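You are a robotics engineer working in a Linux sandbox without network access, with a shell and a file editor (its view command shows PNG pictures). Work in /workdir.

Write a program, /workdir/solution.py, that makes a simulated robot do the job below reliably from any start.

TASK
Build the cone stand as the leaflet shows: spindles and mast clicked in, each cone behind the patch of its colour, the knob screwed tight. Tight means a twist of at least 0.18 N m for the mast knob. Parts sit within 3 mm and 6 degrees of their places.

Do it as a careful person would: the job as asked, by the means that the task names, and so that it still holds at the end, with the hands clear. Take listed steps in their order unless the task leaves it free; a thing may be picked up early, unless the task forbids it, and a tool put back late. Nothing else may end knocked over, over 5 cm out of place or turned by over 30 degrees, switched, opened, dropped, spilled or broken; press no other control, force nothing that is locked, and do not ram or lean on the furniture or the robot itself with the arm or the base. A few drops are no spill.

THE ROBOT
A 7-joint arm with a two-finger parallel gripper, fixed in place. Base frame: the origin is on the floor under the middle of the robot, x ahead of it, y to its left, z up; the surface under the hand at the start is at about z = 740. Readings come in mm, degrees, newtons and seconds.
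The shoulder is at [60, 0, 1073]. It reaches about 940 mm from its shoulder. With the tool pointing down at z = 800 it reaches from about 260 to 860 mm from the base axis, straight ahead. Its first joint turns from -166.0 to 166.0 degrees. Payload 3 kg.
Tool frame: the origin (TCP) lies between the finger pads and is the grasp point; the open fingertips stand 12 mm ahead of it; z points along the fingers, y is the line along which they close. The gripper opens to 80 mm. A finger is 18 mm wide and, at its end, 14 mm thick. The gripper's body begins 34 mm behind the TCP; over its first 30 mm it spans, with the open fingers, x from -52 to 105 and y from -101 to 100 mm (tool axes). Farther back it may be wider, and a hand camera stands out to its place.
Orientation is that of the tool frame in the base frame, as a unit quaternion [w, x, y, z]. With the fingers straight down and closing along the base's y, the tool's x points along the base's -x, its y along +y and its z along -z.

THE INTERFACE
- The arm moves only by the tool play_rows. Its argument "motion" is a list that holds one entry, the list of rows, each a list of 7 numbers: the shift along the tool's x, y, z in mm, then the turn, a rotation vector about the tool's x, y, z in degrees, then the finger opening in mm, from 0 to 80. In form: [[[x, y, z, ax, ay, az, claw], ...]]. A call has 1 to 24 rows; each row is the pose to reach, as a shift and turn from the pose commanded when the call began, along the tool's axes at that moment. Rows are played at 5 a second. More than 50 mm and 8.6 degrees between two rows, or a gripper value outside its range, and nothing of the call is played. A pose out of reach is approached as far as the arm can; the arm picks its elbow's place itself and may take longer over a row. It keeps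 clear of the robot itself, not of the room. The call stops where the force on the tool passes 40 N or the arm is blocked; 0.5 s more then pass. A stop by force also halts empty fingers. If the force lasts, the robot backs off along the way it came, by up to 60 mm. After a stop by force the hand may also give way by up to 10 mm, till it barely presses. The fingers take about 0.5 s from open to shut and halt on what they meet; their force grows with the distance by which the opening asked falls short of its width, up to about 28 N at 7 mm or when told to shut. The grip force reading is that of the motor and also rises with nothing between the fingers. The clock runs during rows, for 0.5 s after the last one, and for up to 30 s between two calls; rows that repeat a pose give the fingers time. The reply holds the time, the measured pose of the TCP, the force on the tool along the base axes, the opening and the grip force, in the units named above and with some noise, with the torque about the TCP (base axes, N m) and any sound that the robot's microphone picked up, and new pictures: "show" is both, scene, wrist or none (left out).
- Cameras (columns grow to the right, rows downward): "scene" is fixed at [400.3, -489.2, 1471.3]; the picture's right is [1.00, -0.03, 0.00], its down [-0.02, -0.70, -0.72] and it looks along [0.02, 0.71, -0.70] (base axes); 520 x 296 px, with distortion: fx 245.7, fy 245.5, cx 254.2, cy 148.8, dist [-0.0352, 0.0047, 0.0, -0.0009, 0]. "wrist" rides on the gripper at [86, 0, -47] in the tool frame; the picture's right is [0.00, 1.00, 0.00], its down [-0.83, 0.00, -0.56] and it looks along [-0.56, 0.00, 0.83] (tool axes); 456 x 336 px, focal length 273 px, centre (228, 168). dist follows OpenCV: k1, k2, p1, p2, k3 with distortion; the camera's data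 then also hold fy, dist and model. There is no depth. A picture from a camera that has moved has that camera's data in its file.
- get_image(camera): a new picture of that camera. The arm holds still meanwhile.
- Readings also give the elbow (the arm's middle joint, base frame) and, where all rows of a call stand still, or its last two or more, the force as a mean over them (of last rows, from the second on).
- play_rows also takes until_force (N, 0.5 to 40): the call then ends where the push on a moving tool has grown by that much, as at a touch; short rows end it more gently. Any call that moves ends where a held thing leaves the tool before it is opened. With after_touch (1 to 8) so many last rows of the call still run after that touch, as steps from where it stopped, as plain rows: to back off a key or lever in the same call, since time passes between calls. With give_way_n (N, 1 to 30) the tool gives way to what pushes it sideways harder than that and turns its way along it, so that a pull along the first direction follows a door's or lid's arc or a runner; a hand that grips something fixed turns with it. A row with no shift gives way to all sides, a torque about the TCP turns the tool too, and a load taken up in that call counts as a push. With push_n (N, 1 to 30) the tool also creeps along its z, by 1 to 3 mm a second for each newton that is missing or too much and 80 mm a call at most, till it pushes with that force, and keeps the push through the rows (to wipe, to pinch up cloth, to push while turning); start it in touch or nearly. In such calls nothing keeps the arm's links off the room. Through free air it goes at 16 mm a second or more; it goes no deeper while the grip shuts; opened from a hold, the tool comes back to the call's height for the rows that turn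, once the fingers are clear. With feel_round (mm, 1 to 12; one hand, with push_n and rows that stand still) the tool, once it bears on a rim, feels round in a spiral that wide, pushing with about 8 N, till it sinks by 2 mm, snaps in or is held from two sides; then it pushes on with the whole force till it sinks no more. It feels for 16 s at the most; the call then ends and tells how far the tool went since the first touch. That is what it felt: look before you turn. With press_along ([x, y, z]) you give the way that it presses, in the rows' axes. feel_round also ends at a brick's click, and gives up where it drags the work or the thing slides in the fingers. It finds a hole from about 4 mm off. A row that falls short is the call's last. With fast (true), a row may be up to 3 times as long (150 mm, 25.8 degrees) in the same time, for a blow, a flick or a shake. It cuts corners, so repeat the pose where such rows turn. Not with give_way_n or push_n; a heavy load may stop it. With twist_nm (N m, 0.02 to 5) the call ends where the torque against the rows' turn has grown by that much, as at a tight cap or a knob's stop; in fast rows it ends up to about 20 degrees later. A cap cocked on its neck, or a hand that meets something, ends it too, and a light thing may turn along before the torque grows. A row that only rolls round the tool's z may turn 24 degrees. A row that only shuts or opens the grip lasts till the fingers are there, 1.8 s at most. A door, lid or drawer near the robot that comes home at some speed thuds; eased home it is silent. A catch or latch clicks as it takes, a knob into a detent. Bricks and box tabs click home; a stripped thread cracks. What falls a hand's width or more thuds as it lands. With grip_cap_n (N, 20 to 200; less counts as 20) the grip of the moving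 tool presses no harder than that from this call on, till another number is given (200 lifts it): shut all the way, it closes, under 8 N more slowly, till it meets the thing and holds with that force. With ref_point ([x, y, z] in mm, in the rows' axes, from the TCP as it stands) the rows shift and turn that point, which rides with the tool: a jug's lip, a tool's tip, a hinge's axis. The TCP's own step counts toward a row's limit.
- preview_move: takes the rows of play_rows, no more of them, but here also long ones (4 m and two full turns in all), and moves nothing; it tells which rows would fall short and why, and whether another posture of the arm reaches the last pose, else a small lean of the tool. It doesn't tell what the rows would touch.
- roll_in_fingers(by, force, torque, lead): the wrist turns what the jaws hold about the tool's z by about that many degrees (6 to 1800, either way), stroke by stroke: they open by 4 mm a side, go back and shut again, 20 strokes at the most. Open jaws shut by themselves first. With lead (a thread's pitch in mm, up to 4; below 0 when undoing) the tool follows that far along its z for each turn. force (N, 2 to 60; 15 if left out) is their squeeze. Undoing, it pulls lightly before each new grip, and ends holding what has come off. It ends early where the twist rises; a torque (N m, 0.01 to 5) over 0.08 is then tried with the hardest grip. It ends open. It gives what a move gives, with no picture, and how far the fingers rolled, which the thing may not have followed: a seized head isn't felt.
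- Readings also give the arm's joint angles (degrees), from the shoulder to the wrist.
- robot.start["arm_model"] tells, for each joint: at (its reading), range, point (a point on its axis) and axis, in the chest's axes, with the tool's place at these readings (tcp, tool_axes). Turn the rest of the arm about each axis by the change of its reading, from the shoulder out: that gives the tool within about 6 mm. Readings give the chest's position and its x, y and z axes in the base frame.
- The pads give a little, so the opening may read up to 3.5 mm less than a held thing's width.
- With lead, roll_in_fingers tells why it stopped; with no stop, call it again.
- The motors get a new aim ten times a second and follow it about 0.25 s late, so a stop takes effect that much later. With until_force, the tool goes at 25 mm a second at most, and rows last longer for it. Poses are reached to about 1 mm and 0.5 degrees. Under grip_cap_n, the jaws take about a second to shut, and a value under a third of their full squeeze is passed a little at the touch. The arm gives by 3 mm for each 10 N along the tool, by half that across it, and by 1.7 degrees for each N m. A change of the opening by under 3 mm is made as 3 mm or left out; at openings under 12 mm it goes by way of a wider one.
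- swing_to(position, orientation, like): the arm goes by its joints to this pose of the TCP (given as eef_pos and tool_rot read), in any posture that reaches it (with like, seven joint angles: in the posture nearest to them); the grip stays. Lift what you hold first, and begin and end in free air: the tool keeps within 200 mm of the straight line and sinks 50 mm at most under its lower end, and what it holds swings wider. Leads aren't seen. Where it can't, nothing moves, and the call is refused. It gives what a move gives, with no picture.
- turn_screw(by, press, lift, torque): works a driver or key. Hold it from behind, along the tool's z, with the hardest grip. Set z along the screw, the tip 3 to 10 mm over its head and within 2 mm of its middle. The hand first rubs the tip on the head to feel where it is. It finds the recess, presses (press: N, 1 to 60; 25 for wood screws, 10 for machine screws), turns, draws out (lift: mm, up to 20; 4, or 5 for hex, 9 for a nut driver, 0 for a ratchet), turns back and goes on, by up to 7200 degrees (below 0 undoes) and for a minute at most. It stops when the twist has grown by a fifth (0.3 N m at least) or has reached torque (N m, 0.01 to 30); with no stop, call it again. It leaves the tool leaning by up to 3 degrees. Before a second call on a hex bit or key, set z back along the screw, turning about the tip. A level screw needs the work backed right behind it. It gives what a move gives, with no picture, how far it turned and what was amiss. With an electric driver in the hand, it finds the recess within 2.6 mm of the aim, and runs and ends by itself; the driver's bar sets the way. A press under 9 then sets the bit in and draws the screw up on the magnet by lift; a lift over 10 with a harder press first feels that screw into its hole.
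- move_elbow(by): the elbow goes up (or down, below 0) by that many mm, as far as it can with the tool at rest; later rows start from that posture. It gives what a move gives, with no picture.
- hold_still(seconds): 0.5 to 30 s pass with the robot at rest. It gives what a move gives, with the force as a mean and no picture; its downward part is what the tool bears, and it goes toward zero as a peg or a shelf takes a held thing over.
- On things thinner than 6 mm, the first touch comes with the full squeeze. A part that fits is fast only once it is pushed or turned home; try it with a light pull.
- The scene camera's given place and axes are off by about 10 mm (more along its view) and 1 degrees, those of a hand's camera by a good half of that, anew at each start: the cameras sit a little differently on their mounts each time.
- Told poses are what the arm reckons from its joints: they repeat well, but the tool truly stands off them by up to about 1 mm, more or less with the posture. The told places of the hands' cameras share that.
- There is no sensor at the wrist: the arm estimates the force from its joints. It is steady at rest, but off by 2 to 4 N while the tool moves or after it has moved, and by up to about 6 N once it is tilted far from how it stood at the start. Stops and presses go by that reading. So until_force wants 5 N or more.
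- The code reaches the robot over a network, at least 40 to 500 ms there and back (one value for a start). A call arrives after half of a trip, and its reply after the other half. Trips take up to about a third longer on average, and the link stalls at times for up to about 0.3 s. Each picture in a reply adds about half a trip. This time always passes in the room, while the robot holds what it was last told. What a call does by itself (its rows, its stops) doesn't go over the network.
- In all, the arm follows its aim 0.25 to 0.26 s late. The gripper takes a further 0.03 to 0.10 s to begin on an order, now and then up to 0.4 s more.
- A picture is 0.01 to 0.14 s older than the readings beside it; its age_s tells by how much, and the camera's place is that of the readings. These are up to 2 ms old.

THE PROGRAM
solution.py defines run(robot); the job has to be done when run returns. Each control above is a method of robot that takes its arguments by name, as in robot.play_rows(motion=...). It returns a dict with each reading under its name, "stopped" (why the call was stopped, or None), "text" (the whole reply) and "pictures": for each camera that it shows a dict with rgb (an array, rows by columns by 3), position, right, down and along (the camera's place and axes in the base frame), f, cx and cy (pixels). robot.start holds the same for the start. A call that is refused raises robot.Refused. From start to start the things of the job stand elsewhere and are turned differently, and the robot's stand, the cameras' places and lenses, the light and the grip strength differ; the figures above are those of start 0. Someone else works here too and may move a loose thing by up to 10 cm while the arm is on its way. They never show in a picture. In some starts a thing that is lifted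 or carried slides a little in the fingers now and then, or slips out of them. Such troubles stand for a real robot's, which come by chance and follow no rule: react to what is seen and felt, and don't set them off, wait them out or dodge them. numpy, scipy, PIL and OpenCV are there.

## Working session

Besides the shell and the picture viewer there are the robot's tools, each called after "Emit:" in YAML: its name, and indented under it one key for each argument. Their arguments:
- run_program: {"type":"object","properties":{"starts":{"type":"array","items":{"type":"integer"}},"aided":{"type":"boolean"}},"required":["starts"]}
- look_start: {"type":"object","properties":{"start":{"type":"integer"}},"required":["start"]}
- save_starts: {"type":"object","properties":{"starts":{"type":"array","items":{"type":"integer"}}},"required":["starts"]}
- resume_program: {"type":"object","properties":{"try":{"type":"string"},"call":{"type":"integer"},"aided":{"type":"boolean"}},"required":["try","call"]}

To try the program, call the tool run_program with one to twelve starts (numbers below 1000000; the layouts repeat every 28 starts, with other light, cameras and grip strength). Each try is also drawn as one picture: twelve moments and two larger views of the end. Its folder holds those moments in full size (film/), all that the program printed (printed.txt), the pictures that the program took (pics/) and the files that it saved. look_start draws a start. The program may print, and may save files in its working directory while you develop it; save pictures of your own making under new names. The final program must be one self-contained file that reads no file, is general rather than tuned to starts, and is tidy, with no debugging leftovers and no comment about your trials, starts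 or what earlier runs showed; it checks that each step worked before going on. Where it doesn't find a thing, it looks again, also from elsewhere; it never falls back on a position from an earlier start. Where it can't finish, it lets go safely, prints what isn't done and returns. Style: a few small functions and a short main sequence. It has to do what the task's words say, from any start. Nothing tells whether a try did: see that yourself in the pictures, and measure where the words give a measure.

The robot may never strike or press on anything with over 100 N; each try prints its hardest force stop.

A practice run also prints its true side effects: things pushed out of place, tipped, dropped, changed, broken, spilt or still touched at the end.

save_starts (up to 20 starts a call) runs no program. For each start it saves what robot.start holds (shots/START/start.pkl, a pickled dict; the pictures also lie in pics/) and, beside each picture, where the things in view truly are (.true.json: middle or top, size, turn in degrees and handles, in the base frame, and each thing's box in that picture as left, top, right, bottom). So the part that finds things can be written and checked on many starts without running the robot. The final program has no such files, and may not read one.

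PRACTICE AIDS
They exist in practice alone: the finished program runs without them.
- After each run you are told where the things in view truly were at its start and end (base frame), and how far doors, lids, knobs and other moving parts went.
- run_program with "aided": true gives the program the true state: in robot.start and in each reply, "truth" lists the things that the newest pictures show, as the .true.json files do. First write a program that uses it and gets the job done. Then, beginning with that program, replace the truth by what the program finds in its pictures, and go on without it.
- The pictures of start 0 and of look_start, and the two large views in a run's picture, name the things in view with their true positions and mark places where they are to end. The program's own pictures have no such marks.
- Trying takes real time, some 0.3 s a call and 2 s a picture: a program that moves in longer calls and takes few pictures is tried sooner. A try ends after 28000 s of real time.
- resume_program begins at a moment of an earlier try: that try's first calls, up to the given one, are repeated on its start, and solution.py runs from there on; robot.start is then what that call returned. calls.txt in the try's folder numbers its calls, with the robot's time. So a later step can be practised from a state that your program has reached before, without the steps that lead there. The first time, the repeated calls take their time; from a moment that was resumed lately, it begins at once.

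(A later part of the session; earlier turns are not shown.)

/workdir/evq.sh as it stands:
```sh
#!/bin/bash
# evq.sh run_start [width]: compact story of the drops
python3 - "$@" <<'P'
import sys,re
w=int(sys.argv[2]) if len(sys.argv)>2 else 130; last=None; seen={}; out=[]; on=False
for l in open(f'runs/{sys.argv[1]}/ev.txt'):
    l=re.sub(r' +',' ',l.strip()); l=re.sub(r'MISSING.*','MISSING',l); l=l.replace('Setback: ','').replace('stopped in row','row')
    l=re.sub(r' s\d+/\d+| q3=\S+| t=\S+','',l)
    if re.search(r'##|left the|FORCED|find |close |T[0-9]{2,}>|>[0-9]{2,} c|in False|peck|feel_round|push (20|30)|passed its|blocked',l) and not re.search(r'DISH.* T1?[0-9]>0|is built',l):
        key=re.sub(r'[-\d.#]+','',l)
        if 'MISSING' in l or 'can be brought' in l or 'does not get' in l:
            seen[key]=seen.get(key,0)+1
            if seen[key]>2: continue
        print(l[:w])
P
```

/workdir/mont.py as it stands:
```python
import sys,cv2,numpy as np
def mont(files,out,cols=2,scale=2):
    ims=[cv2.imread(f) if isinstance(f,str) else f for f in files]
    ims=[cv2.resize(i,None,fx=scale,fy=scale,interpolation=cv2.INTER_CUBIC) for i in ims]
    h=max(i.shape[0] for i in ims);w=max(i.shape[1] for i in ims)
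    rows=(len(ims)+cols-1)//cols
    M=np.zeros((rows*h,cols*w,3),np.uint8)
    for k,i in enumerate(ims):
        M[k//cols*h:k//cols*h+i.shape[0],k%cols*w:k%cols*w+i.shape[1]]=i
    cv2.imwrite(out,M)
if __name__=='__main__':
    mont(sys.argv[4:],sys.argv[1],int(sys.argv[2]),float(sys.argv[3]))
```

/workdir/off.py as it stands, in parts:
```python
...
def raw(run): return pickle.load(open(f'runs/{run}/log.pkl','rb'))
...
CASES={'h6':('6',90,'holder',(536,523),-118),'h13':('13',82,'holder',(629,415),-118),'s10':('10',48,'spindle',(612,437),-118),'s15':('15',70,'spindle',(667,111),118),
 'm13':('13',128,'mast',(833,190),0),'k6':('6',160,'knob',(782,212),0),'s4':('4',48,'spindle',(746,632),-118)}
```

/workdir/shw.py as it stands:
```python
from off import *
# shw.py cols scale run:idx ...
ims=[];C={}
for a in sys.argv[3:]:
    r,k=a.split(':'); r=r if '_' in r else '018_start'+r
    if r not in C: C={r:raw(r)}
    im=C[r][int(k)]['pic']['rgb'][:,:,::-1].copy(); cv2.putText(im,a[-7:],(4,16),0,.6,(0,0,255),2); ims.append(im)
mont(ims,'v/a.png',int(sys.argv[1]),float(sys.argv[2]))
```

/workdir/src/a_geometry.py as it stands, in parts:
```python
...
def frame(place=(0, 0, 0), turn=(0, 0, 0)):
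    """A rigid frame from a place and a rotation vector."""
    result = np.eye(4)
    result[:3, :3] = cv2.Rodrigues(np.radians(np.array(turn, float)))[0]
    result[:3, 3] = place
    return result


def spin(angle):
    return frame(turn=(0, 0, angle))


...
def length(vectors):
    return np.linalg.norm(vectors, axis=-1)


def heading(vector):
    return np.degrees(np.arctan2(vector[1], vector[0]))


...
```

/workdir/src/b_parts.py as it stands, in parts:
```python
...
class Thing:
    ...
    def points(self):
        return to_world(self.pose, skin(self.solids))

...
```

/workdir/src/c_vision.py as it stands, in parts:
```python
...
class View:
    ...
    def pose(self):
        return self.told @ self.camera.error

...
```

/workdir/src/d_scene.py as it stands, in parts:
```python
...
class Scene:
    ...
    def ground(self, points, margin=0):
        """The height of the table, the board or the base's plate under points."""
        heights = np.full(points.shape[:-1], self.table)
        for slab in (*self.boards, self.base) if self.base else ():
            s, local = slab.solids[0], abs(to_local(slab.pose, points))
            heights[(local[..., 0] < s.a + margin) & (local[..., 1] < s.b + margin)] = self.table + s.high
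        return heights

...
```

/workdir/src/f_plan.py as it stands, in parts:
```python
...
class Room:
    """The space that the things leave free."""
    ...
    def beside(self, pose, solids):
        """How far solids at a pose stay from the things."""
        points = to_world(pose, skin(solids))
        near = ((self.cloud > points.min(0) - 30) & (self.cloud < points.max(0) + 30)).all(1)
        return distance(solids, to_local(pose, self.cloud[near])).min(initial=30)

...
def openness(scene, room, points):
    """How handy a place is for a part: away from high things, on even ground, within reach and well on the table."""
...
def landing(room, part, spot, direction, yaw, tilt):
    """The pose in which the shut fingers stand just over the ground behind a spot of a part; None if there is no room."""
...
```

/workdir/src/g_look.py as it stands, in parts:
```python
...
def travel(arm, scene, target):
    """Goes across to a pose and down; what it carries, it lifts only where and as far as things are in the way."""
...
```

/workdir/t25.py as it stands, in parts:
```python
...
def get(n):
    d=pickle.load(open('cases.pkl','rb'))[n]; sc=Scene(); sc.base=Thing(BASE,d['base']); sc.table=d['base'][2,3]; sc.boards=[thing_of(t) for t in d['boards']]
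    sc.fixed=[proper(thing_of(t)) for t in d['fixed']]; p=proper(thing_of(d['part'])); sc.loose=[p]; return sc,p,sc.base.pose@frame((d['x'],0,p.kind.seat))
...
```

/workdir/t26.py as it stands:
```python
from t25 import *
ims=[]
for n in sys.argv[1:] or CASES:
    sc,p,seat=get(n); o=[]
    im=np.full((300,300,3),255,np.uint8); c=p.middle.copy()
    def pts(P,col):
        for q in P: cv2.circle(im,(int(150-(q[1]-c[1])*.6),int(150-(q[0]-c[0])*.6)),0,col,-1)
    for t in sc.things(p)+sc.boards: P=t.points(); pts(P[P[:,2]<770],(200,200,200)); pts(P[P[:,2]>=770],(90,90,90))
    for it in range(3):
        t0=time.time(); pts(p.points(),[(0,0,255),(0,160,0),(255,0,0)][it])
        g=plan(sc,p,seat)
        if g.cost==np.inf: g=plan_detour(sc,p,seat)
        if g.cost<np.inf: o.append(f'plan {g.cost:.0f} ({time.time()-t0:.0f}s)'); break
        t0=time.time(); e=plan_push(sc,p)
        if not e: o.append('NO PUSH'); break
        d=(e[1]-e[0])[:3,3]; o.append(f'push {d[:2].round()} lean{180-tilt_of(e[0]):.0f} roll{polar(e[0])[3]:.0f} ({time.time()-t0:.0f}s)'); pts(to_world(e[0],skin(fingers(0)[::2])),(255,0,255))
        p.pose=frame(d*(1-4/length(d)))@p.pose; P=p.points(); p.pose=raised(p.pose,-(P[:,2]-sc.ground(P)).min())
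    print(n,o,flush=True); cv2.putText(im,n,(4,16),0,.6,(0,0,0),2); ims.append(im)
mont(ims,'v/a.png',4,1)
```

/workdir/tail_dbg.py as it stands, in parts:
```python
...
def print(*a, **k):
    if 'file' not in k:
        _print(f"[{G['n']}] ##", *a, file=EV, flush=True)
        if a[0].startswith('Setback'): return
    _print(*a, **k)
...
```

View /workdir/v/a.png

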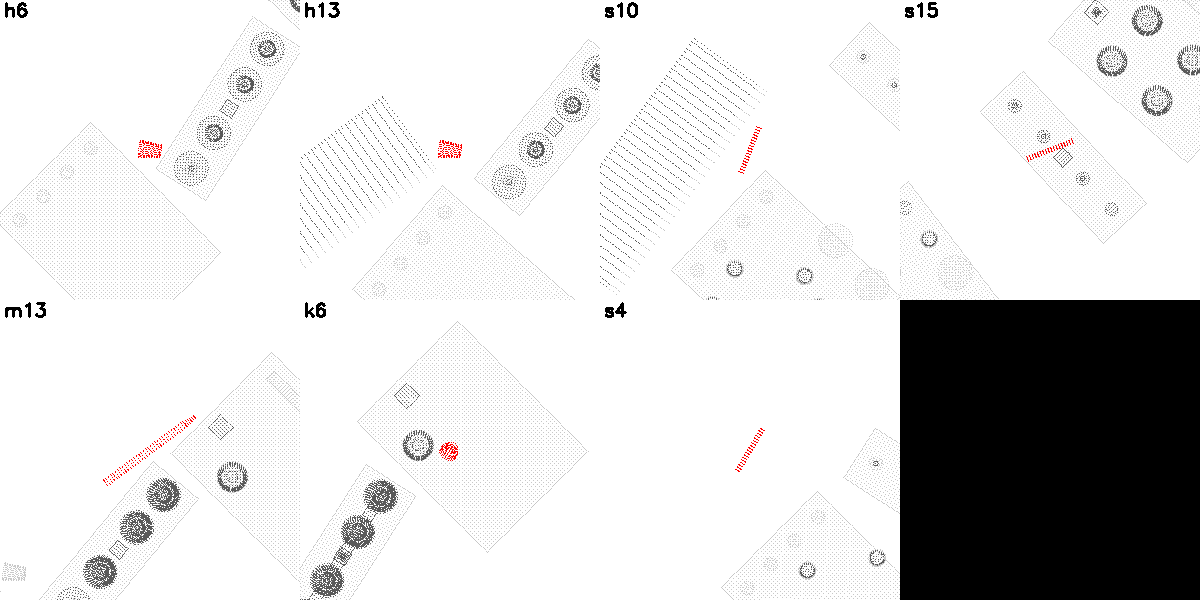

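```bash
cd /workdir
cat > t27.py <<'E'
from t25 import *
for n in sys.argv[1:] or CASES:
    scene,part,seat=get(n); room,points=Room(scene,part),part.points(); tight=min(2,room.beside(part.pose,part.solids))-2; print('==',n,round(openness(scene,room,points)),[t.kind.name for t in scene.fixed].count('leaflet'))
    for angle in heading(part.pose[:3,2])+np.arange(0,360,90):
        direction,across=spin(angle)[:3,:2].T
        shifts=list(takewhile(lambda shift: room.beside(frame(shift)@part.pose,part.solids)>tight and (points[:,2]-scene.ground(points+shift)).min()>-4,np.arange(10,141,10)[:,None]*direction))
        gains=[openness(scene,room,points+s)-openness(scene,room,points)-length(s)/10 for s in shifts]
        k=sum(landing(room,part,points.mean(0)+sh*np.ptp(points@across)*across,direction,angle+yaw,t) is not None for sh,yaw,t in product((0,-.35,.35),range(0,360,45),(0,20,40)))
        print(f'  {angle%360:.0f}',np.round(gains[::2]).astype(int),'landings',k)
E
OMP_NUM_THREADS=1 timeout 500 python3 t27.py; python3 - <<'E'
from off import *
for r in sorted(glob.glob('runs/01[78]*')):
    L=raw(r[5:]); d=L[30]; T=[t for t in d['things'] if t[0]=='leaflet']; x=[x for l in L[:30] for x in l['truth'] or [] if x['name']=='leaflet']
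    print(r[5:],[(t[3][:2,3].round(),round(heading(t[3][:3,0]))) for t in T],x[0]['centre'] if x else '',x[0]['yaw'] if x else '')
E
```

```text
== h6 120 0
  263 [] landings 12
  353 [13 34 44 46 51 60 50] landings 6
  83 [13 22] landings 3
  173 [-12] landings 3
== h13 59 1
  263 [16 39] landings 0
  353 [ -3  -4  -5  -6  -6 -16 -33] landings 0
  83 [ -18  -51  -83  -97 -115 -136 -170] landings 0
  173 [  3   0 -10] landings 3
== s10 86 1
  158 [ 0 -3 -6] landings 5
  248 [5] landings 4
  338 [ -5 -18 -30 -43 -56 -65 -65] landings 8
  68 [ -18  -59  -99 -123 -151 -187 -227] landings 2
== s15 95 1
  112 [ -5  -6  10  26  51  79 100] landings 0
  202 [] landings 0
  292 [ 6  5 11 26 30 10 -5] landings 5
  22 [-9] landings 2
== m13 36 1
  307 [-2 -3 -1 -2] landings 7
  37 [  11   -2  -23  -44  -74 -115 -156] landings 1
  127 [ 1  4 13 19 25 25 30] landings 3
  217 [-6] landings 14
== k6 110 0
  149 [ -4  -5   1 -20 -45 -53 -54] landings 1
  239 [ 9 26 43 61 79 89 87] landings 0
  329 [ 3 13 21 21 22 24 21] landings 1
  59 [-10] landings 7
== s4 -97 0
  149 [ 4 12 19 27 33 39 45] landings 31
  239 [ 18  55  91 128 164 154] landings 23
  329 [ -6 -19 -32 -45 -59 -73 -88] landings 29
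  59 [ -20  -61 -102 -142 -183 -224 -265] landings 23
017_start1 [(array([485., 656.]), 40)]  
017_start14 [(array([521., 663.]), 42)]  
017_start16 [(array([504., 655.]), 42)]  
017_start2 [(array([602., 621.]), 57)]  
017_start20 [(array([526., 689.]), 45)]  
017_start7 []  
017_start8 [(array([-50., 797.]), 83)]  
017_start9 [(array([495., 667.]), 38)]  
018_start0 [(array([610., 629.]), 42)]  
018_start10 [(array([541., 536.]), 54)]  
018_start11 []  
018_start12 [(array([555., 559.]), 36)]  
018_start13 [(array([472., 607.]), 37)]  
018_start15 [(array([596., 559.]), 39)]  
018_start3 []  
018_start4 []  
018_start5 [(array([573., 612.]), 31)]  
018_start6 []  
```

```bash
cd /workdir && ls && wc -l src/*.py && cat build.sh && cat src/a_geometry.py src/b_parts.py
```

```text
build.sh
c1.py
cal011.pkl
cal1.npy
cases.pkl
cfg.py
ed.py
evq.sh
evs.sh
lib0.py
lib1.py
m1.py
m2.py
m3.py
m4.py
m5.py
m6.py
meas.py
mock.py
mont.py
o0.txt
o1.txt
o2.txt
off.py
pics
runs
scenes
shots
show.py
shw.py
solution.py
src
src_v1
src_v2
src_v3a
start0
t1.py
t10.py
t11.py
t12.py
t13.py
t14.py
t15.py
t16.py
t17.py
t18.py
t19.py
t2.py
t20.py
t21.py
t22.py
t23.py
t24.py
t25.py
t26.py
t27.py
t3.py
t4.py
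t5.py
t6.py
t7.py
t8.py
t9.py
tab.py
tail_dbg.py
tail_drop.py
tail_prev.py
tail_survey.py
v
   84 src/a_geometry.py
  170 src/b_parts.py
  201 src/c_vision.py
  255 src/d_scene.py
  158 src/e_arm.py
  213 src/f_plan.py
  114 src/g_look.py
  221 src/h_skills.py
   91 src/i_main.py
 1507 total
#!/bin/bash
cat src/[a-z]_*.py "$@" > solution.py && python3 -m pyflakes solution.py 2>/dev/null; python3 -c "import ast;ast.parse(open('solution.py').read())"; wc -l solution.py
"""Builds the cone stand: spindles, dishes, holders, cones, mast, guide bar and knob.

Every thing is a few simple solids. The hand camera finds it by colour and measures it by
fitting the solids' edges; the same solids keep the hand clear of it. Units: mm, degrees, N.
"""
from collections import namedtuple
from contextlib import suppress
from dataclasses import dataclass, replace
from functools import lru_cache
from itertools import islice, product, takewhile

import cv2
import numpy as np
from scipy.spatial.transform import Rotation

UP = np.array([0., 0., 1.])
SHOULDER = np.array([60., 0., 1073.])
TABLE = 740.


class Trouble(Exception):
    """A step did not work; it may be tried again."""


class Lost(Trouble):
    """A part is not where it was thought to be."""

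    def __init__(self, part):
        super().__init__(f'the {part.kind.name} is not where it was')
        self.part = part


# ---------------------------------------------------------------- frames

def frame(place=(0, 0, 0), turn=(0, 0, 0)):
    """A rigid frame from a place and a rotation vector."""
    result = np.eye(4)
    result[:3, :3] = cv2.Rodrigues(np.radians(np.array(turn, float)))[0]
    result[:3, 3] = place
    return result


def spin(angle):
    return frame(turn=(0, 0, angle))


def raised(pose, height):
    return frame(UP * height) @ pose


def to_world(pose, points):
    return np.asarray(points) @ pose[:3, :3].T + pose[:3, 3]


def to_local(pose, points):
    return (np.asarray(points) - pose[:3, 3]) @ pose[:3, :3]


def length(vectors):
    return np.linalg.norm(vectors, axis=-1)


def heading(vector):
    return np.degrees(np.arctan2(vector[1], vector[0]))


def bearing(place):
    return heading(place[:2] - SHOULDER[:2])


def radius_of(place):
    return length(place[:2] - SHOULDER[:2])


def tilt_of(pose):
    """The angle between a frame's z and the vertical."""
    return np.degrees(np.arccos(np.clip(pose[2, 2], -1, 1)))


def hand_pose(place, yaw, tilt=0):
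    """The tool pointing down, then leaning by tilt towards yaw, the way that its camera looks."""
    return frame(place, (0, 0, yaw)) @ frame(turn=(0, 180 - tilt, 0))


# ---------------------------------------------------------------- shapes

Solid = namedtuple('Solid', 'round low high a b x y')


def peg(low, high, radius, top_radius=None, x=0):
    return Solid(True, low, high, radius, top_radius or radius, x, 0)


def box(low, high, long, wide, x=0, y=0):
    return Solid(False, low, high, long / 2, wide / 2, x, y)


def distance(solids, points):
    """How far points lie outside the solids; negative inside."""
    nearest = np.full(points.shape[:-1], np.inf)
    for s in solids:
        x, y, z = abs(points[..., 0] - s.x), abs(points[..., 1] - s.y), points[..., 2]
        if s.round:
            side = np.hypot(x, y) - s.a - (s.b - s.a) * np.clip((z - s.low) / (s.high - s.low), 0, 1)
        else:
            side = np.maximum(x - s.a, y - s.b)
        nearest = np.minimum(nearest, np.maximum(side, np.maximum(s.low - z, z - s.high)))
    return nearest


def rim(s, z, step):
    """Points round a solid at height z, about step apart, and the tangents there."""
    if s.round:
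        radius = np.interp(z, (s.low, s.high), (s.a, s.b))
        angles = np.linspace(0, 2 * np.pi, 6 + int(2 * np.pi * radius / step), endpoint=False)
        way = np.c_[np.cos(angles), np.sin(angles), 0 * angles]
        return radius * way + (s.x, s.y, z), way[:, [1, 0, 2]] * (-1, 1, 0)
    ends = corners(s, z)
    return joined(segment(ends[k - 1], ends[k], step) for k in range(4))


def corners(s, z):
    return np.array([(s.x + i * s.a, s.y + j * s.b, z) for i, j in ((1, 1), (-1, 1), (-1, -1), (1, -1))])


def segment(start, end, step):
    count = 1 + int(length(end - start) / step)
    shares = (np.arange(count)[:, None] + .5) / count
    return start + shares * (end - start), np.tile((end - start) / length(end - start), (count, 1))


def joined(pieces):
    return tuple(np.concatenate(part) for part in zip(*pieces))


def edges(s, eye, step):
    """The rims and the sides of a solid as seen from eye: points and tangents."""
    if s.round:
        towards = eye[:2] - (s.x, s.y)
        radius = s.a + (s.b - s.a) * (eye[2] - s.low) / (s.high - s.low)
        angles = np.radians(heading(towards)) + np.arccos(np.clip(radius / length(towards), -1, 1)) * np.array([-1, 1])
        way = np.c_[np.cos(angles), np.sin(angles), 0 * angles]
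        sides = zip(s.a * way + (s.x, s.y, s.low), s.b * way + (s.x, s.y, s.high))
    else:
        sides = zip(corners(s, s.low), corners(s, s.high))
    return joined([rim(s, s.low, step), rim(s, s.high, step)] + [segment(a, b, step) for a, b in sides])


@lru_cache(maxsize=None)
def skin(solids):
    """Points all over the solids."""
    points = []
    for s in solids:
        step = max(5, min(s.a + s.b, s.high - s.low) / 15)
        points += [rim(s, z, step)[0] for z in np.linspace(s.low, s.high, 2 + int((s.high - s.low) / step))]
        xs, ys = (np.linspace(-half, half, 2 + int(2 * half / step)) for half in (s.b if s.round else s.a, s.b))
        top = np.array([(s.x + x, s.y + y, s.high) for x in xs for y in ys])
        points.append(top[distance([s], top) < .01])
    return np.concatenate(points)


# ---------------------------------------------------------------- the things

@dataclass(frozen=True)
class Kind:
    name: str
    colour: object       # what the first solid looks like: a word, or (hue, spread, least saturation)
    solids: tuple
    marks: tuple = ()    # holes and prints on faces that look up, or at height 0 down
    stand: tuple = ()    # the wooden fixture in which it waits on its board
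    repeat: int = 0      # the turn about its axis after which it is the same; 0 if round
    rests: tuple = (0,)  # the tilts at which it may be found
    leans: tuple = ()    # more tilts, with one end up on something
    lays: tuple = (0,)   # the tilts at which it may be put down
    grip: float = 0      # where it is held, above its foot
    width: float = 0     # how thick it is there
    seat: float = 0      # the height of its foot in the finished stand
    entry: float = 0     # how far above its seat it meets its hole or pin
    slack: float = 0     # how far it may be left to slide home by itself


SLOTS = (-118, -48, 48, 118)
PATCHES = tuple(box(14, 14, 32.2, 14.2, x, -38.9) for x in SLOTS)
PLATE = box(0, 14, 300.2, 97.9)
BASE = Kind('base', 'white',
            (PLATE, box(14, 39.6, 22.5, 22.5), *(peg(14, 29, 10.7, x=x) for x in SLOTS)),
            (box(39.7, 39.7, 13, 13), *(peg(29.2, 29.2, 4.4, x=x) for x in SLOTS), *PATCHES),
            repeat=360, grip=33, width=22.6)
PROPPED = (42, 54, 66, 74, 82, 98, 106, 114, 126, 138)
SPINDLE = Kind('spindle', 'thin', (peg(0, 80, 4),), stand=(peg(0, 21, 10.9),),
               rests=(0, 90), leans=PROPPED, lays=(90,), grip=68, width=8, seat=14, entry=16)
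DISH = Kind('dish', 'dark', (peg(0, 8.7, 28),), (peg(1.7, 1.7, 4.2), peg(0, 0, 4.2)),
            lays=(0, 70), grip=5.5, width=56, seat=30, entry=64, slack=48)
HOLDER = Kind('holder', (16, 8, .5), (peg(0, 35, 14.5, 10.6),), (peg(35, 35, 4.4), peg(0, 0, 4.4)),
              rests=(0, 96, 180), lays=(0, 96, 110), grip=25, width=25, seat=33, entry=61, slack=45)
CONE = Kind('cone', None, (peg(13.7, 90, 25.7, 18.2), peg(0, 13.7, 21), peg(90, 100, 9.1)), (peg(100, 100, 6.9),),
            rests=(0, 95), lays=(0, 95), grip=80, width=40, seat=33, entry=61, slack=21)
MAST = Kind('mast', 'thin', (box(0, 165, 12.1, 12.1), box(165, 176.5, 7.8, 7.8), peg(176.5, 184.5, 2.5)),
            stand=(box(0, 28, 29.5, 29.5),), repeat=90,
            rests=(0, 90), leans=PROPPED, lays=(90,), grip=155, width=12, seat=14, entry=26)
BAR = Kind('guide bar', (178, 16, .35), (box(0, 12, 260, 18),),
           (box(12, 12, 9.1, 9.1), *(peg(12, 12, 5, x=x) for x in SLOTS)),
           repeat=180, leans=(-36, -24, -14, -6, 6, 14, 24, 36), grip=7, width=18, seat=179, entry=20)
KNOB = Kind('knob', (357, 9, .5), (peg(9.5, 19.7, 14.4), peg(0, 9.5, 9)),
            rests=(0, 52, 90, 180), lays=(0, 15, 105), grip=19, width=29, seat=192, entry=7, slack=5)
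LEAFLET = Kind('leaflet', 'white', (box(0, 297, 3, 420),))
BOARD_HEIGHT = 8
WOOD = (32, 13, .25)
TIGHT = .26  # N m for the knob, with a margin over the 0.18 asked for


def resting(kind, tilt, ground):
    """The pose of a thing that lies at a tilt on the ground, with its first solid over the origin."""
    pose = frame(turn=(0, tilt, 0))
    pose[:2, 3] = -to_world(pose, skin(kind.solids[:1])).mean(0)[:2]
    return raised(pose, ground - to_world(pose, skin(kind.solids))[:, 2].min())


def end_for_end(kind, pose):
    return pose @ frame(kind.solids[0].high * UP, (0, 180, 0))


class Thing:
    """A thing at a pose; its origin is the middle of its foot."""

    def __init__(self, kind, pose, in_stand=False):
        self.kind, self.pose, self.in_stand = kind, pose, in_stand

    @property
    def solids(self):
        return self.kind.solids + (self.kind.stand if self.in_stand else ())

    @property
    def middle(self):
        return to_world(self.pose, UP * max(s.high for s in self.solids) / 2)

    def points(self):
        return to_world(self.pose, skin(self.solids))

    def distance(self, points):
        return distance(self.solids, to_local(self.pose, points))


def fingers(gap, stroke=0):
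    """The two fingers in the tool's frame, with the space that each sweeps as it opens by stroke."""
    return tuple(box(low, high, 18, thick + stroke, y=side * (gap + thick + stroke) / 2)
                 for side in (-1, 1) for low, high, thick in ((-8, 12.5, 14), (-34, -8, 26)))


PAD = (box(-5.6, 11.4, 17, 80),)
PALM = (box(-100, -34, 64, 202), box(-100, -34, 158, 70, x=27), box(-260, -100, 110, 110))
WRIST = (peg(-62, 62, 62),)
```

```bash
cd /workdir && cat src/c_vision.py src/d_scene.py
```

```text
# ---------------------------------------------------------------- seeing

CELL = 2.
GAMMA = 2.2


class Camera:
    """What all pictures share: how the camera sits off its told mount, and its white."""

    def __init__(self):
        self.error = np.eye(4)
        self.white = np.ones(3, np.float32)


class View:
    """One picture of the hand camera."""

    def __init__(self, picture, camera, tool, gap):
        self.rgb, self.camera, self.tool, self.gap = picture['rgb'], camera, tool, gap
        self.image = self.rgb.astype(np.float32)
        self.blinds = []  # the corners of what rides with the hand and hides the room
        for s in fingers(gap - 2, 2):
            s = s._replace(a=s.a + 2)
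            self.blinds.append(to_world(tool, np.r_[corners(s, s.low), corners(s, s.high + 2)]))
        self.told = frame(picture['position'])
        self.told[:3, :3] = Rotation.from_matrix(np.c_[picture['right'], picture['down'], picture['along']]).as_matrix()
        self.f, self.centre = picture['f'], np.array([picture['cx'], picture['cy']]) - .5

    @property
    def pose(self):
        return self.told @ self.camera.error

    def project(self, points):
        seen = to_local(self.pose, points)
        return self.f * seen[..., :2] / np.maximum(seen[..., 2:], 1) + self.centre

    def free(self, known=()):
        """The pixels that the hand, and any known convex pieces, leave free."""
        mask = np.zeros(self.rgb.shape[:2], np.uint8)
        mask[3:-3, 3:-3] = 1
        for piece in (*self.blinds, *known):
            hull = cv2.convexHull(self.project(piece).astype(np.int32))
            cv2.fillConvexPoly(mask, hull, 0)
            cv2.polylines(mask, [hull], True, 0, 3)
        return mask

    def shows(self, points):
        return sample(self.free(), self.project(points)[None])[0] > 0

    def likeness(self, colour):
        """How much each pixel looks like the colour, from 0 to 1."""
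        if colour == 'thin':
            ground = cv2.medianBlur(self.rgb, 31).astype(np.float32)
            return ramp(length(self.image - ground) / (length(ground) + 30), .08, .2)
        balanced = cv2.GaussianBlur(self.image, (0, 0), .8) / self.camera.white
        hue, saturation, value = cv2.split(cv2.cvtColor(balanced, cv2.COLOR_RGB2HSV))
        value /= np.percentile(value[::4, ::4], 90)
        green = (balanced[..., 1] - balanced[..., 0]) / (balanced[..., 1] + 1)
        if colour == 'white':
            return ramp(saturation, .3, .2) * ramp(value, .45, .65) * ramp(green, .05, .02)
        if colour == 'dark':
            return ramp(saturation, .4, .25) * ramp(value, .7, .5)
        if colour == 'board':
            return ramp(green, .015, .04) * ramp(saturation, .35, .28) * ramp(value, .25, .4)
        middle, spread, least = colour
        return ramp(abs((hue - middle + 180) % 360 - 180), 1.5 * spread, .75 * spread) * ramp(saturation, least - .1, least + .05)


def ramp(values, nothing, full):
    return np.clip((values - nothing) / (full - nothing), 0, 1)


def sample(image, pixels, how=cv2.INTER_NEAREST):
    return cv2.remap(image, pixels.astype(np.float32), None, how)


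def hidden(points, eye, things, start=.8):
    """Which points the things hide from eye."""
    way = (eye - points) / length(eye - points)[:, None]
    rays = points + way * (start + np.linspace(0, 1, 40) ** 1.7 * 180)[:, None, None]
    covered = np.zeros(len(points), bool)
    for thing in things:
        if thing.distance(rays[::3, ::5]).min() < 25:
            covered |= (thing.distance(rays) < -.1).any(0)
    return covered


def outline(thing, view, others):
    """The edges of a thing that a view should show: points and tangents in the thing's frame."""
    eye = view.pose[:3, 3]
    local = to_local(thing.pose, eye)
    step = max(2.5, length(eye - thing.middle) / 70)
    pieces = [(edges(s, local, step * (1 + max(s.a, s.b) / 50)), .8) for s in thing.solids]
    pieces += [(rim(s, s.high, step), 10) for s in thing.kind.marks
               if (local[2] - s.high if s.high else -local[2]) > .25 * length(local)]
    points, tangents = joined(piece for piece, _ in pieces)
    start = np.concatenate([np.full(len(piece[0]), start) for piece, start in pieces])
    keep = view.shows(to_world(thing.pose, points))
    if keep.any():
        world = to_world(thing.pose, points[keep])
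        world += (start[keep] - .8)[:, None] * (eye - world) / length(eye - world)[:, None]
        keep[keep] = ~hidden(world, eye, [thing, *others])
    return points[keep], tangents[keep]


def nearest_edges(view, points, tangents, span):
    """Looks across each model edge for the picture's edge: where it is, its normal, whether there is one."""
    pixels = view.project(points)
    along = view.project(points + .1 * tangents) - pixels
    normals = along[:, ::-1] * (1, -1) / (length(along)[:, None] + 1e-9)
    steps = np.arange(-span - 1.5, span + 1.6, .25)
    profile = sample(view.image, pixels[:, None] + normals[:, None] * steps[:, None], cv2.INTER_CUBIC).clip(0)
    light = profile ** GAMMA
    slope, steps = length(light[:, 4:] - light[:, :-4]), steps[2:-2]
    slope /= GAMMA * (profile.mean((1, 2))[:, None] + 10) ** (GAMMA - 1)
    peak = slope >= cv2.dilate(slope, np.ones((1, 7)))
    best = np.argmax(peak * np.sqrt(slope) * np.exp(-(steps / span) ** 2) * (abs(steps) <= span), axis=1)
    strength = slope[np.arange(len(best)), best]
    weights = (abs(steps - steps[best, None]) <= 1) * np.maximum(slope - strength[:, None] / 2, 0) + 1e-9
    return pixels + normals * ((weights @ steps) / weights.sum(1))[:, None], normals, (strength > 8) & (best > 0)


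def misfit(view, points, pixels, normals, axes):
    """Edge distances in pixels, and how they change as the thing moves about axes or the camera on its mount."""
    seen = to_local(view.pose, points)
    pull = view.f / seen[:, 2:] * np.c_[normals, -(normals * seen[:, :2]).sum(1) / seen[:, 2]]
    push = pull @ view.pose[:3, :3].T @ axes[:3, :3]
    change = np.c_[push, np.radians(np.cross(to_local(axes, points), push)), -pull, -np.radians(np.cross(seen, pull))]
    return ((view.project(points) - pixels) * normals).sum(1), change


def fit(thing, views, others, doubt, spans=(5, 3, 2), axes=None, mount=(0,) * 6):
    """Moves a thing onto its edges in the views; returns the share of its edges that are then met.

    doubt says how far it may be off along and about axes (upright ones at its middle if left out),
    mount the same for the camera on its mount.
    """
    axes = frame(thing.middle) if axes is None else axes
    start, camera = np.linalg.inv(axes) @ thing.pose, views[0].camera
    error, scale, moved = camera.error, np.r_[doubt, mount], np.zeros(12)
    others = [other for other in others if other is not thing]
    views = [view for view in views if view.shows(thing.points()[::7]).mean() > .15]
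    for stage, span in enumerate(spans):
        if stage in (0, len(spans) - 1):
            models = [(view, *outline(thing, view, others)) for view in views]
            models = [model for model in models if len(model[1]) > 7]
        if not models:
            return 0
        found = [nearest_edges(view, to_world(thing.pose, points), tangents @ thing.pose[:3, :3].T, span)
                 for view, points, tangents in models]
        there = np.concatenate([edge[2] for edge in found])
        for _ in range(4):
            off, change = joined(misfit(view, to_world(thing.pose, points), *edge[:2], axes)
                                 for (view, points, _), edge in zip(models, found))
            weights, change = there / (1 + (off / (span / 4)) ** 2) / 2, change * scale
            moved -= np.linalg.solve(change.T * weights @ change + np.eye(12), change.T @ (weights * off) + moved)
            shifts = (moved * scale).reshape(4, 3)
            thing.pose, camera.error = axes @ frame(*shifts[:2]) @ start, error @ frame(*shifts[2:])
    leeway = np.concatenate([np.full(len(points), .5 + .35 * view.f / length(view.pose[:3, 3] - thing.middle))
                             for view, points, _ in models])
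    return np.sum(there & (abs(off) < leeway)) / (len(off) + 8)


class Tally:
    """What the views agree on: how much each place over a square of the table looks like a colour."""

    def __init__(self, views, colour, centre, radius, known=()):
        self.views, self.corner, self.size = views, np.asarray(centre)[:2] - radius, int(2 * radius / CELL)
        self.maps = [np.dstack([view.likeness(colour), np.ones_like(view.image[..., 0])]) * view.free(known)[..., None]
                     for view in views]

    def level(self, z):
        total = np.zeros((self.size, self.size, 2), np.float32)
        for view, both in zip(self.views, self.maps):
            lens = np.array([[view.f, 0, view.centre[0]], [0, view.f, view.centre[1]], [0, 0, 1]])
            plane = np.array([[CELL, 0, self.corner[0]], [0, CELL, self.corner[1]], [0, 0, z], [0, 0, 1]])
            total += cv2.warpPerspective(both, lens @ np.linalg.inv(view.pose)[:3] @ plane, total.shape[:2],
                                         flags=cv2.INTER_LINEAR | cv2.WARP_INVERSE_MAP)
        return total[..., 0] / np.maximum(total[..., 1], 1.5)

    def guesses(self, body, lies, most):
        """The likeliest poses of a solid that lies in one of these ways, turned about the vertical, with their votes."""
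        best, which, poses = np.zeros((self.size,) * 2), np.zeros((self.size,) * 2, int), []
        for lie in lies:
            points = to_world(lie, skin((body,)))
            radius, level = length(points[:, :2]).max(), abs(np.sin(2 * np.radians(tilt_of(lie)))) < .24
            shares = (.3, .6, .9) if level else np.arange(.1, 1, .16)
            heights = np.interp(shares, (0, 1), (points[:, 2].min(), points[:, 2].max()))
            levels = [self.level(z) for z in heights]
            cells = np.arange(-int(radius / CELL) - 7, int(radius / CELL) + 8) * CELL
            grid = np.stack(np.meshgrid(cells, cells, heights), -1)
            for yaw in np.arange(0, 180, np.clip(400 / radius, 4, 15)) if 0 < tilt_of(lie) < 180 or radius > 50 else [0]:
                outside = distance([body], to_local(spin(yaw) @ lie, grid))
                inner, ring = outside < 0, (outside > 4) & (outside < 12)
                kernel = (inner / inner.sum() - ring / ring.sum()).astype(np.float32)
                score = sum(cv2.filter2D(level, -1, kernel[..., k]) for k, level in enumerate(levels))
                which[score > best], best = len(poses), np.maximum(best, score)
                poses.append(spin(yaw) @ lie)
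        peaks = np.argwhere((best > .2) & (best == cv2.dilate(best, np.ones((15, 15)))))
        for row, column in sorted(peaks, key=lambda peak: -best[tuple(peak)])[:most]:
            yield best[row, column], frame((*self.corner + CELL * np.array([column, row]), 0)) @ poses[which[row, column]]


# ---------------------------------------------------------------- the scene

BASE_DOUBT = (10, 10, 5, 0, 0, 5)
MOUNT_DOUBT = (6, 6, 6, 1, 1, 1)
WORK_RADIUS = 980
NEARBY = 300


def colours_at(views, spots):
    """The colours of spots in all views that show them, each with its brightest channel at one."""
    colours = np.concatenate([sample(view.image, view.project(spots)[None])[0][view.shows(spots)] for view in views])
    if not len(colours):
        return np.ones((1, 3), np.float32)
    colours = colours[colours.max(1) <= max(250, np.percentile(colours.max(1), 20))]
    return colours / (colours.max(1, keepdims=True) + 1e-3)


def overlap(one, other):
    """Whether two things take up the same place."""
    return min(other.distance(one.middle), one.distance(other.middle)) < 3 or (other.distance(one.points()) < -2).mean() > .1


def turned_about_middle(thing, turn):
    return frame(thing.middle, turn) @ frame(-thing.middle) @ thing.pose


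class Scene:
    """What is known to be on the table."""

    def __init__(self):
        self.camera = Camera()
        self.base, self.table = None, TABLE
        self.boards, self.fixed, self.loose = [], [], []
        self.mounted = []  # pairs of a part and its pose on the base
        self.missing = []  # the kind of each part that has yet to be found
        self.refuted = []  # parts that seemed to be there, but that the fingers did not get
        self.shunned = []  # poses of the tool at which something went wrong

    def things(self, without=None):
        """Everything that stands higher than the boards."""
        for part, seat in self.mounted:
            part.pose = self.base.pose @ seat
        everything = [self.base, *self.fixed, *self.loose, *(part for part, _ in self.mounted)]
        return [thing for thing in everything if thing is not None and thing is not without]

    def ground(self, points, margin=0):
        """The height of the table, the board or the base's plate under points."""
        heights = np.full(points.shape[:-1], self.table)
        for slab in (*self.boards, self.base) if self.base else ():
            s, local = slab.solids[0], abs(to_local(slab.pose, points))
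            heights[(local[..., 0] < s.a + margin) & (local[..., 1] < s.b + margin)] = self.table + s.high
        return heights

    def find_base(self, views, centre, radius, mount=(0,) * 6):
        """Finds the plate by its outline, and by its patches which way round it stands."""
        plate, error = replace(BASE, solids=(PLATE,), marks=(), repeat=180), self.camera.error
        patches = [(patch.x, patch.y, patch.high) for patch in PATCHES]
        for _, pose in Tally(views, 'white', centre, radius).guesses(PLATE, [frame(self.table * UP)], 3):
            base = Thing(plate, pose)
            fit(base, views, self.things(self.base), BASE_DOUBT, (20, 14, 10, 7, 5), mount=mount)
            ways = base.pose, base.pose @ spin(180)
            base = Thing(BASE, min(ways, key=lambda way: colours_at(views, to_world(way, patches)).min(1).mean()))
            if fit(base, views, self.things(self.base), BASE_DOUBT, (5, 3, 2, 2), mount=mount) > .4:
                self.base = base
                return True
            self.camera.error = error
        return False

    def learn_colours(self, views):
        """Takes white from the base; returns the kind of cone that belongs behind each patch."""
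        def colour(spots):
            return np.median(colours_at(views, to_world(self.base.pose, spots)), axis=0)

        self.camera.white = colour([(x, y, 14) for x in range(-130, 131, 20) for y in (-22, 25, 38)])
        cones = {}
        for patch in PATCHES:
            paint = colour([(patch.x + x, patch.y, 14) for x in (-9, 0, 9)]) / self.camera.white
            hue, saturation, _ = cv2.cvtColor(paint[None, None], cv2.COLOR_RGB2HSV)[0, 0]
            cones[patch.x] = replace(CONE, colour=(hue + 3, 12, .3) if saturation > .15 else 'white')
        return cones

    def find_boards(self, views, radius):
        tally = Tally(views, 'board', self.base.middle, radius)
        green = (tally.level(self.table + BOARD_HEIGHT) > .4).astype(np.uint8)
        green = cv2.morphologyEx(green, cv2.MORPH_OPEN, np.ones((4, 4)))
        for contour in cv2.findContours(green, cv2.RETR_EXTERNAL, cv2.CHAIN_APPROX_NONE)[0]:
            middle, size, yaw = cv2.minAreaRect(contour)
            place = np.r_[tally.corner + CELL * np.array(middle), self.table]
            if cv2.contourArea(contour) * CELL ** 2 > 15000 and radius_of(place) < WORK_RADIUS:
                kind = Kind('board', 'board', (box(0, BOARD_HEIGHT, *(CELL * np.array(size))),))
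                self.boards.append(Thing(kind, frame(place, (0, 0, yaw))))

    def find_leaflet(self, views, radius):
        """Finds the leaflet, a white sheet that leans back, so that the hand can keep off it."""
        tally, best = Tally(views, 'white', self.base.middle, radius), .42
        heights = np.array([15, 60, 105, 150])
        levels = [cv2.resize(tally.level(self.table + z), None, fx=.25, fy=.25, interpolation=cv2.INTER_AREA) for z in heights]
        cells = np.arange(-33, 34) * 4 * CELL
        grid = np.stack(np.meshgrid(cells, cells, heights), -1)
        places = tally.corner + 4 * CELL * (np.dstack(np.indices(levels[0].shape)[::-1]) + .4)
        near = np.min([length(places - thing.middle[:2]) for thing in self.things()], axis=0) < 280
        for yaw in bearing(self.base.middle) + np.arange(-60, 91, 3):
            lean = spin(yaw) @ frame(turn=(0, 30, 0))
            behind, across, _ = np.moveaxis(to_local(lean, grid), -1, 0)
            sheet = (abs(behind) < 10) & (abs(across) < 205)
            around = (abs(behind) < 10) & (abs(abs(across) - 230) < 15) | (abs(behind + 35) < 10) & (abs(across) < 205) & (heights < 30)
            kernel = (sheet / sheet.sum() - around / around.sum()).astype(np.float32)
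            score = sum(cv2.filter2D(level, -1, kernel[..., k]) for k, level in enumerate(levels))
            leaflet = Thing(LEAFLET, frame((*places[near][score[near].argmax()], self.table)) @ lean)
            if score[near].max() > best and all(leaflet.distance(thing.points()).min() > 10 for thing in (self.base, *self.loose)):
                best, self.fixed = score[near].max(), [leaflet]

    def measure(self, thing, views):
        """Fits a loose thing; if it fits as well when laid on the ground in one of its ways, it is laid so."""
        others, lean = self.things(thing), 0 if thing.in_stand else 5
        quality = fit(thing, views, others, (3, 3, 3, lean, lean, 10), (3, 2, 2))
        free, tilt, axis = thing.pose, tilt_of(thing.pose), np.cross(UP, thing.pose[:3, 2])
        rest = min(thing.kind.rests, key=lambda rest: abs(rest - tilt))
        thing.pose = turned_about_middle(thing, axis / (length(axis) + 1e-9) * (rest - tilt))
        height = thing.points()[:, 2].min() - self.table
        sink = min((height - level for level in (0, BOARD_HEIGHT, PLATE.high)), key=abs)
        if abs(rest - tilt) < 6 and abs(sink) < 4:
            thing.pose = raised(thing.pose, -sink)
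            laid = fit(thing, views, others, (3, 3, .3, 0, 0, 5), (3, 2))
            if laid > quality - .05:
                return laid
        thing.pose = free
        return quality

    def examine(self, thing, views):
        """Measures a thing from a rough guess; at the edge of a board or of the plate it may lean."""
        fit(thing, views, self.things(thing), (8, 8, 4, 0, 0, 15), (10, 7, 5))
        starts, results = [thing.pose], []
        if thing.kind is DISH and np.ptp(self.ground(thing.points())) > 0:
            middle = np.r_[thing.middle[:2], self.ground(thing.points()).max() + 4]
            starts += [frame(middle, 15 * spin(angle)[:3, 0]) @ frame(-4.4 * UP) for angle in range(0, 360, 45)]
        elif thing.kind is MAST and tilt_of(thing.pose) < 20:
            starts = [thing.pose @ spin(turn) for turn in (0, 30, 60)]
        elif thing.kind is MAST:
            ways = thing.pose, end_for_end(MAST, thing.pose)
            starts = [way @ frame(slide * UP) for way in ways for slide in range(-21, 22, 6)]
        for thing.pose in starts:
            results.append((self.measure(thing, views), thing.pose))
        quality, thing.pose = max(results, key=lambda result: result[0])
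        return quality

    def in_sight(self, thing, views):
        """Whether the views should show enough of a thing to tell if it is there."""
        return sum(len(outline(thing, view, self.things(thing))[0]) for view in views) > 60

    def confirm(self, thing, views, least=.45):
        """Corrects a thing's pose from new views; tells whether they show it there."""
        before = thing.pose
        at_rest = min(abs(tilt_of(before) - rest) for rest in thing.kind.rests) < .5
        doubt = (2, 2, .3, 0, 0, 1) if thing is self.base else (3, 3, .3, 0, 0, 3) if at_rest else (3, 3, 1, 2, 2, 3)
        if fit(thing, views, self.things(thing), doubt, (8, 5, 3, 2)) > least:
            return True
        thing.pose = before
        return False

    def lies_reversed(self, part, views):
        """Turns a part end for end if the views show it better so."""
        others, both = self.things(part), [Thing(part.kind, pose) for pose in (part.pose, end_for_end(part.kind, part.pose))]
        as_thought, turned = (fit(thing, views, others, (3, 3, 1, 1, 1, 2), (8, 5, 3, 2)) for thing in both)
        if turned > as_thought + .06:
            part.pose = both[1].pose
        return turned > as_thought + .06

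    def standing_guesses(self, kind, views, centre, radius):
        """Where a part may wait upright in a wooden stand, which is easier to make out than the part."""
        for stand in self.fixed:
            if stand.kind.solids == kind.stand:
                yield .5, Thing(kind, stand.pose)
        for vote, pose in Tally(views, WOOD, centre, radius).guesses(kind.stand[0], [frame((self.table + 7) * UP)], 34):
            thing = Thing(kind, pose, in_stand=True)
            if self.ground(thing.middle) > self.table and self.has_room(thing):
                yield vote, thing

    def guesses(self, kind, tilts, views, centre, radius):
        """Where a loose part may lie at one of the tilts, with the votes for it."""
        grounds = (7,) if not kind.stand else (0, 7, 14) if len(tilts) == 1 else (2, 12)
        lies = [resting(kind, tilt, self.table + ground) for tilt in tilts for ground in grounds]
        tally = Tally(views, kind.colour, centre, radius, self.pieces(kind.colour) if kind.colour in ('thin', 'white') else ())
        for vote, pose in tally.guesses(kind.solids[0], lies, 40):
            thing = Thing(kind, pose)
            if radius_of(thing.middle) < WORK_RADIUS and self.has_room(thing) and self.may_lie(thing, 9):
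                yield vote, thing
                if not kind.stand and 45 < tilts[0] < 180:
                    yield vote, Thing(kind, turned_about_middle(thing, 180 * UP))

    def pieces(self, colour):
        """What is known to be there and might pass for a thing of a colour, as convex pieces."""
        pieces = [to_world(thing.pose, np.r_[rim(s, s.low, 4)[0], rim(s, s.high, 4)[0]])
                  for thing in self.things() for s in thing.solids + thing.kind.marks if s is not PLATE or colour == 'white']
        for slab in (self.base, *self.boards):
            s = slab.solids[0]
            ends = np.array([corners(s._replace(a=s.a + grow, b=s.b + grow), z) for grow in (-2, 2) for z in (s.low, s.high)])
            pieces += [to_world(slab.pose, np.r_[ends[:, k - 1], ends[:, k]]) for k in range(4) if colour == 'thin']
        return pieces

    def has_room(self, thing):
        return not any(overlap(thing, other) for other in self.things() if thing.in_stand or other.kind.solids != thing.kind.stand)

    def may_lie(self, thing, margin):
        """Whether a long thing is borne on both sides of its middle, and is not just the edge of a board or the plate."""
        if not thing.kind.leans or thing.kind.stand and tilt_of(thing.pose) < 10:
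            return True
        points = thing.points()
        gaps = np.min([points[:, 2] - self.ground(points), *(other.distance(points) for other in self.things(thing))], axis=0)
        along = to_local(thing.pose, points)[:, 2 if thing.kind.stand else 0]
        borne = all(abs(half.min()) < margin for half in (gaps[along < along.mean()], gaps[along > along.mean()]))
        line = to_world(thing.pose, np.linspace(0, thing.kind.solids[0].high, 9)[:, None] * UP)
        return borne and not (thing.kind.stand and np.mean(self.ground(line, 6) != self.ground(line, -6)) > .7)

    def find(self, kind, views, centre, radius):
        """Takes up the missing parts of a kind that the views show."""
        tried, count = [], self.missing.count(kind)
        ways = [[tilt] for tilt in kind.rests] + [kind.leans] * bool(kind.leans and radius <= NEARBY)
        searches = [islice(self.guesses(kind, tilts, views, centre, radius), 2 * count + 8) for tilts in ways]
        for guesses in [self.standing_guesses(kind, views, centre, radius)] * bool(kind.stand) + searches:
            for vote, thing in guesses if sum(entry[0] > .65 for entry in tried) < count else ():
                quality = self.examine(thing, views) - .1 * sum(overlap(thing, other) for other in self.refuted)
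                if self.may_lie(thing, 4):
                    tried.append((quality, vote, thing))
        for quality, _, thing in sorted(tried, key=lambda entry: -entry[0] - entry[1] / 2):
            if kind in self.missing and quality > .5 and self.has_room(thing):
                self.missing.remove(kind)
                self.loose.append(thing)

    def find_missing(self, views, centre, radius):
        """Returns the missing parts that it has found in the views."""
        known = len(self.loose)
        for kind in dict.fromkeys(self.missing):
            self.find(kind, views, centre, radius)
        return self.loose[known:]

    def shows_seated(self, part, views):
        """Whether the views show a mounted part at its place."""
        others, seen = self.things(part), Thing(part.kind, part.pose)
        views = [view for view in views if view.shows(part.points()).mean() > .4]
        return bool(views) and fit(seen, views, others, (1.5, 1.5, 3, 2, 2, 2), (4, 3, 2)) > .5 and length(seen.middle - part.middle) < 3

    def take_up(self, part):
        """Notes that a part has been taken; its stand stays behind."""
        self.loose.remove(part)
        if part.in_stand:
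            self.fixed.append(Thing(replace(part.kind, solids=part.kind.stand), part.pose))
            part.in_stand = False

    def forget(self, part):
        self.loose = [thing for thing in self.loose if thing is not part]
        self.mounted = [pair for pair in self.mounted if pair[0] is not part]
        self.missing.append(part.kind)
```

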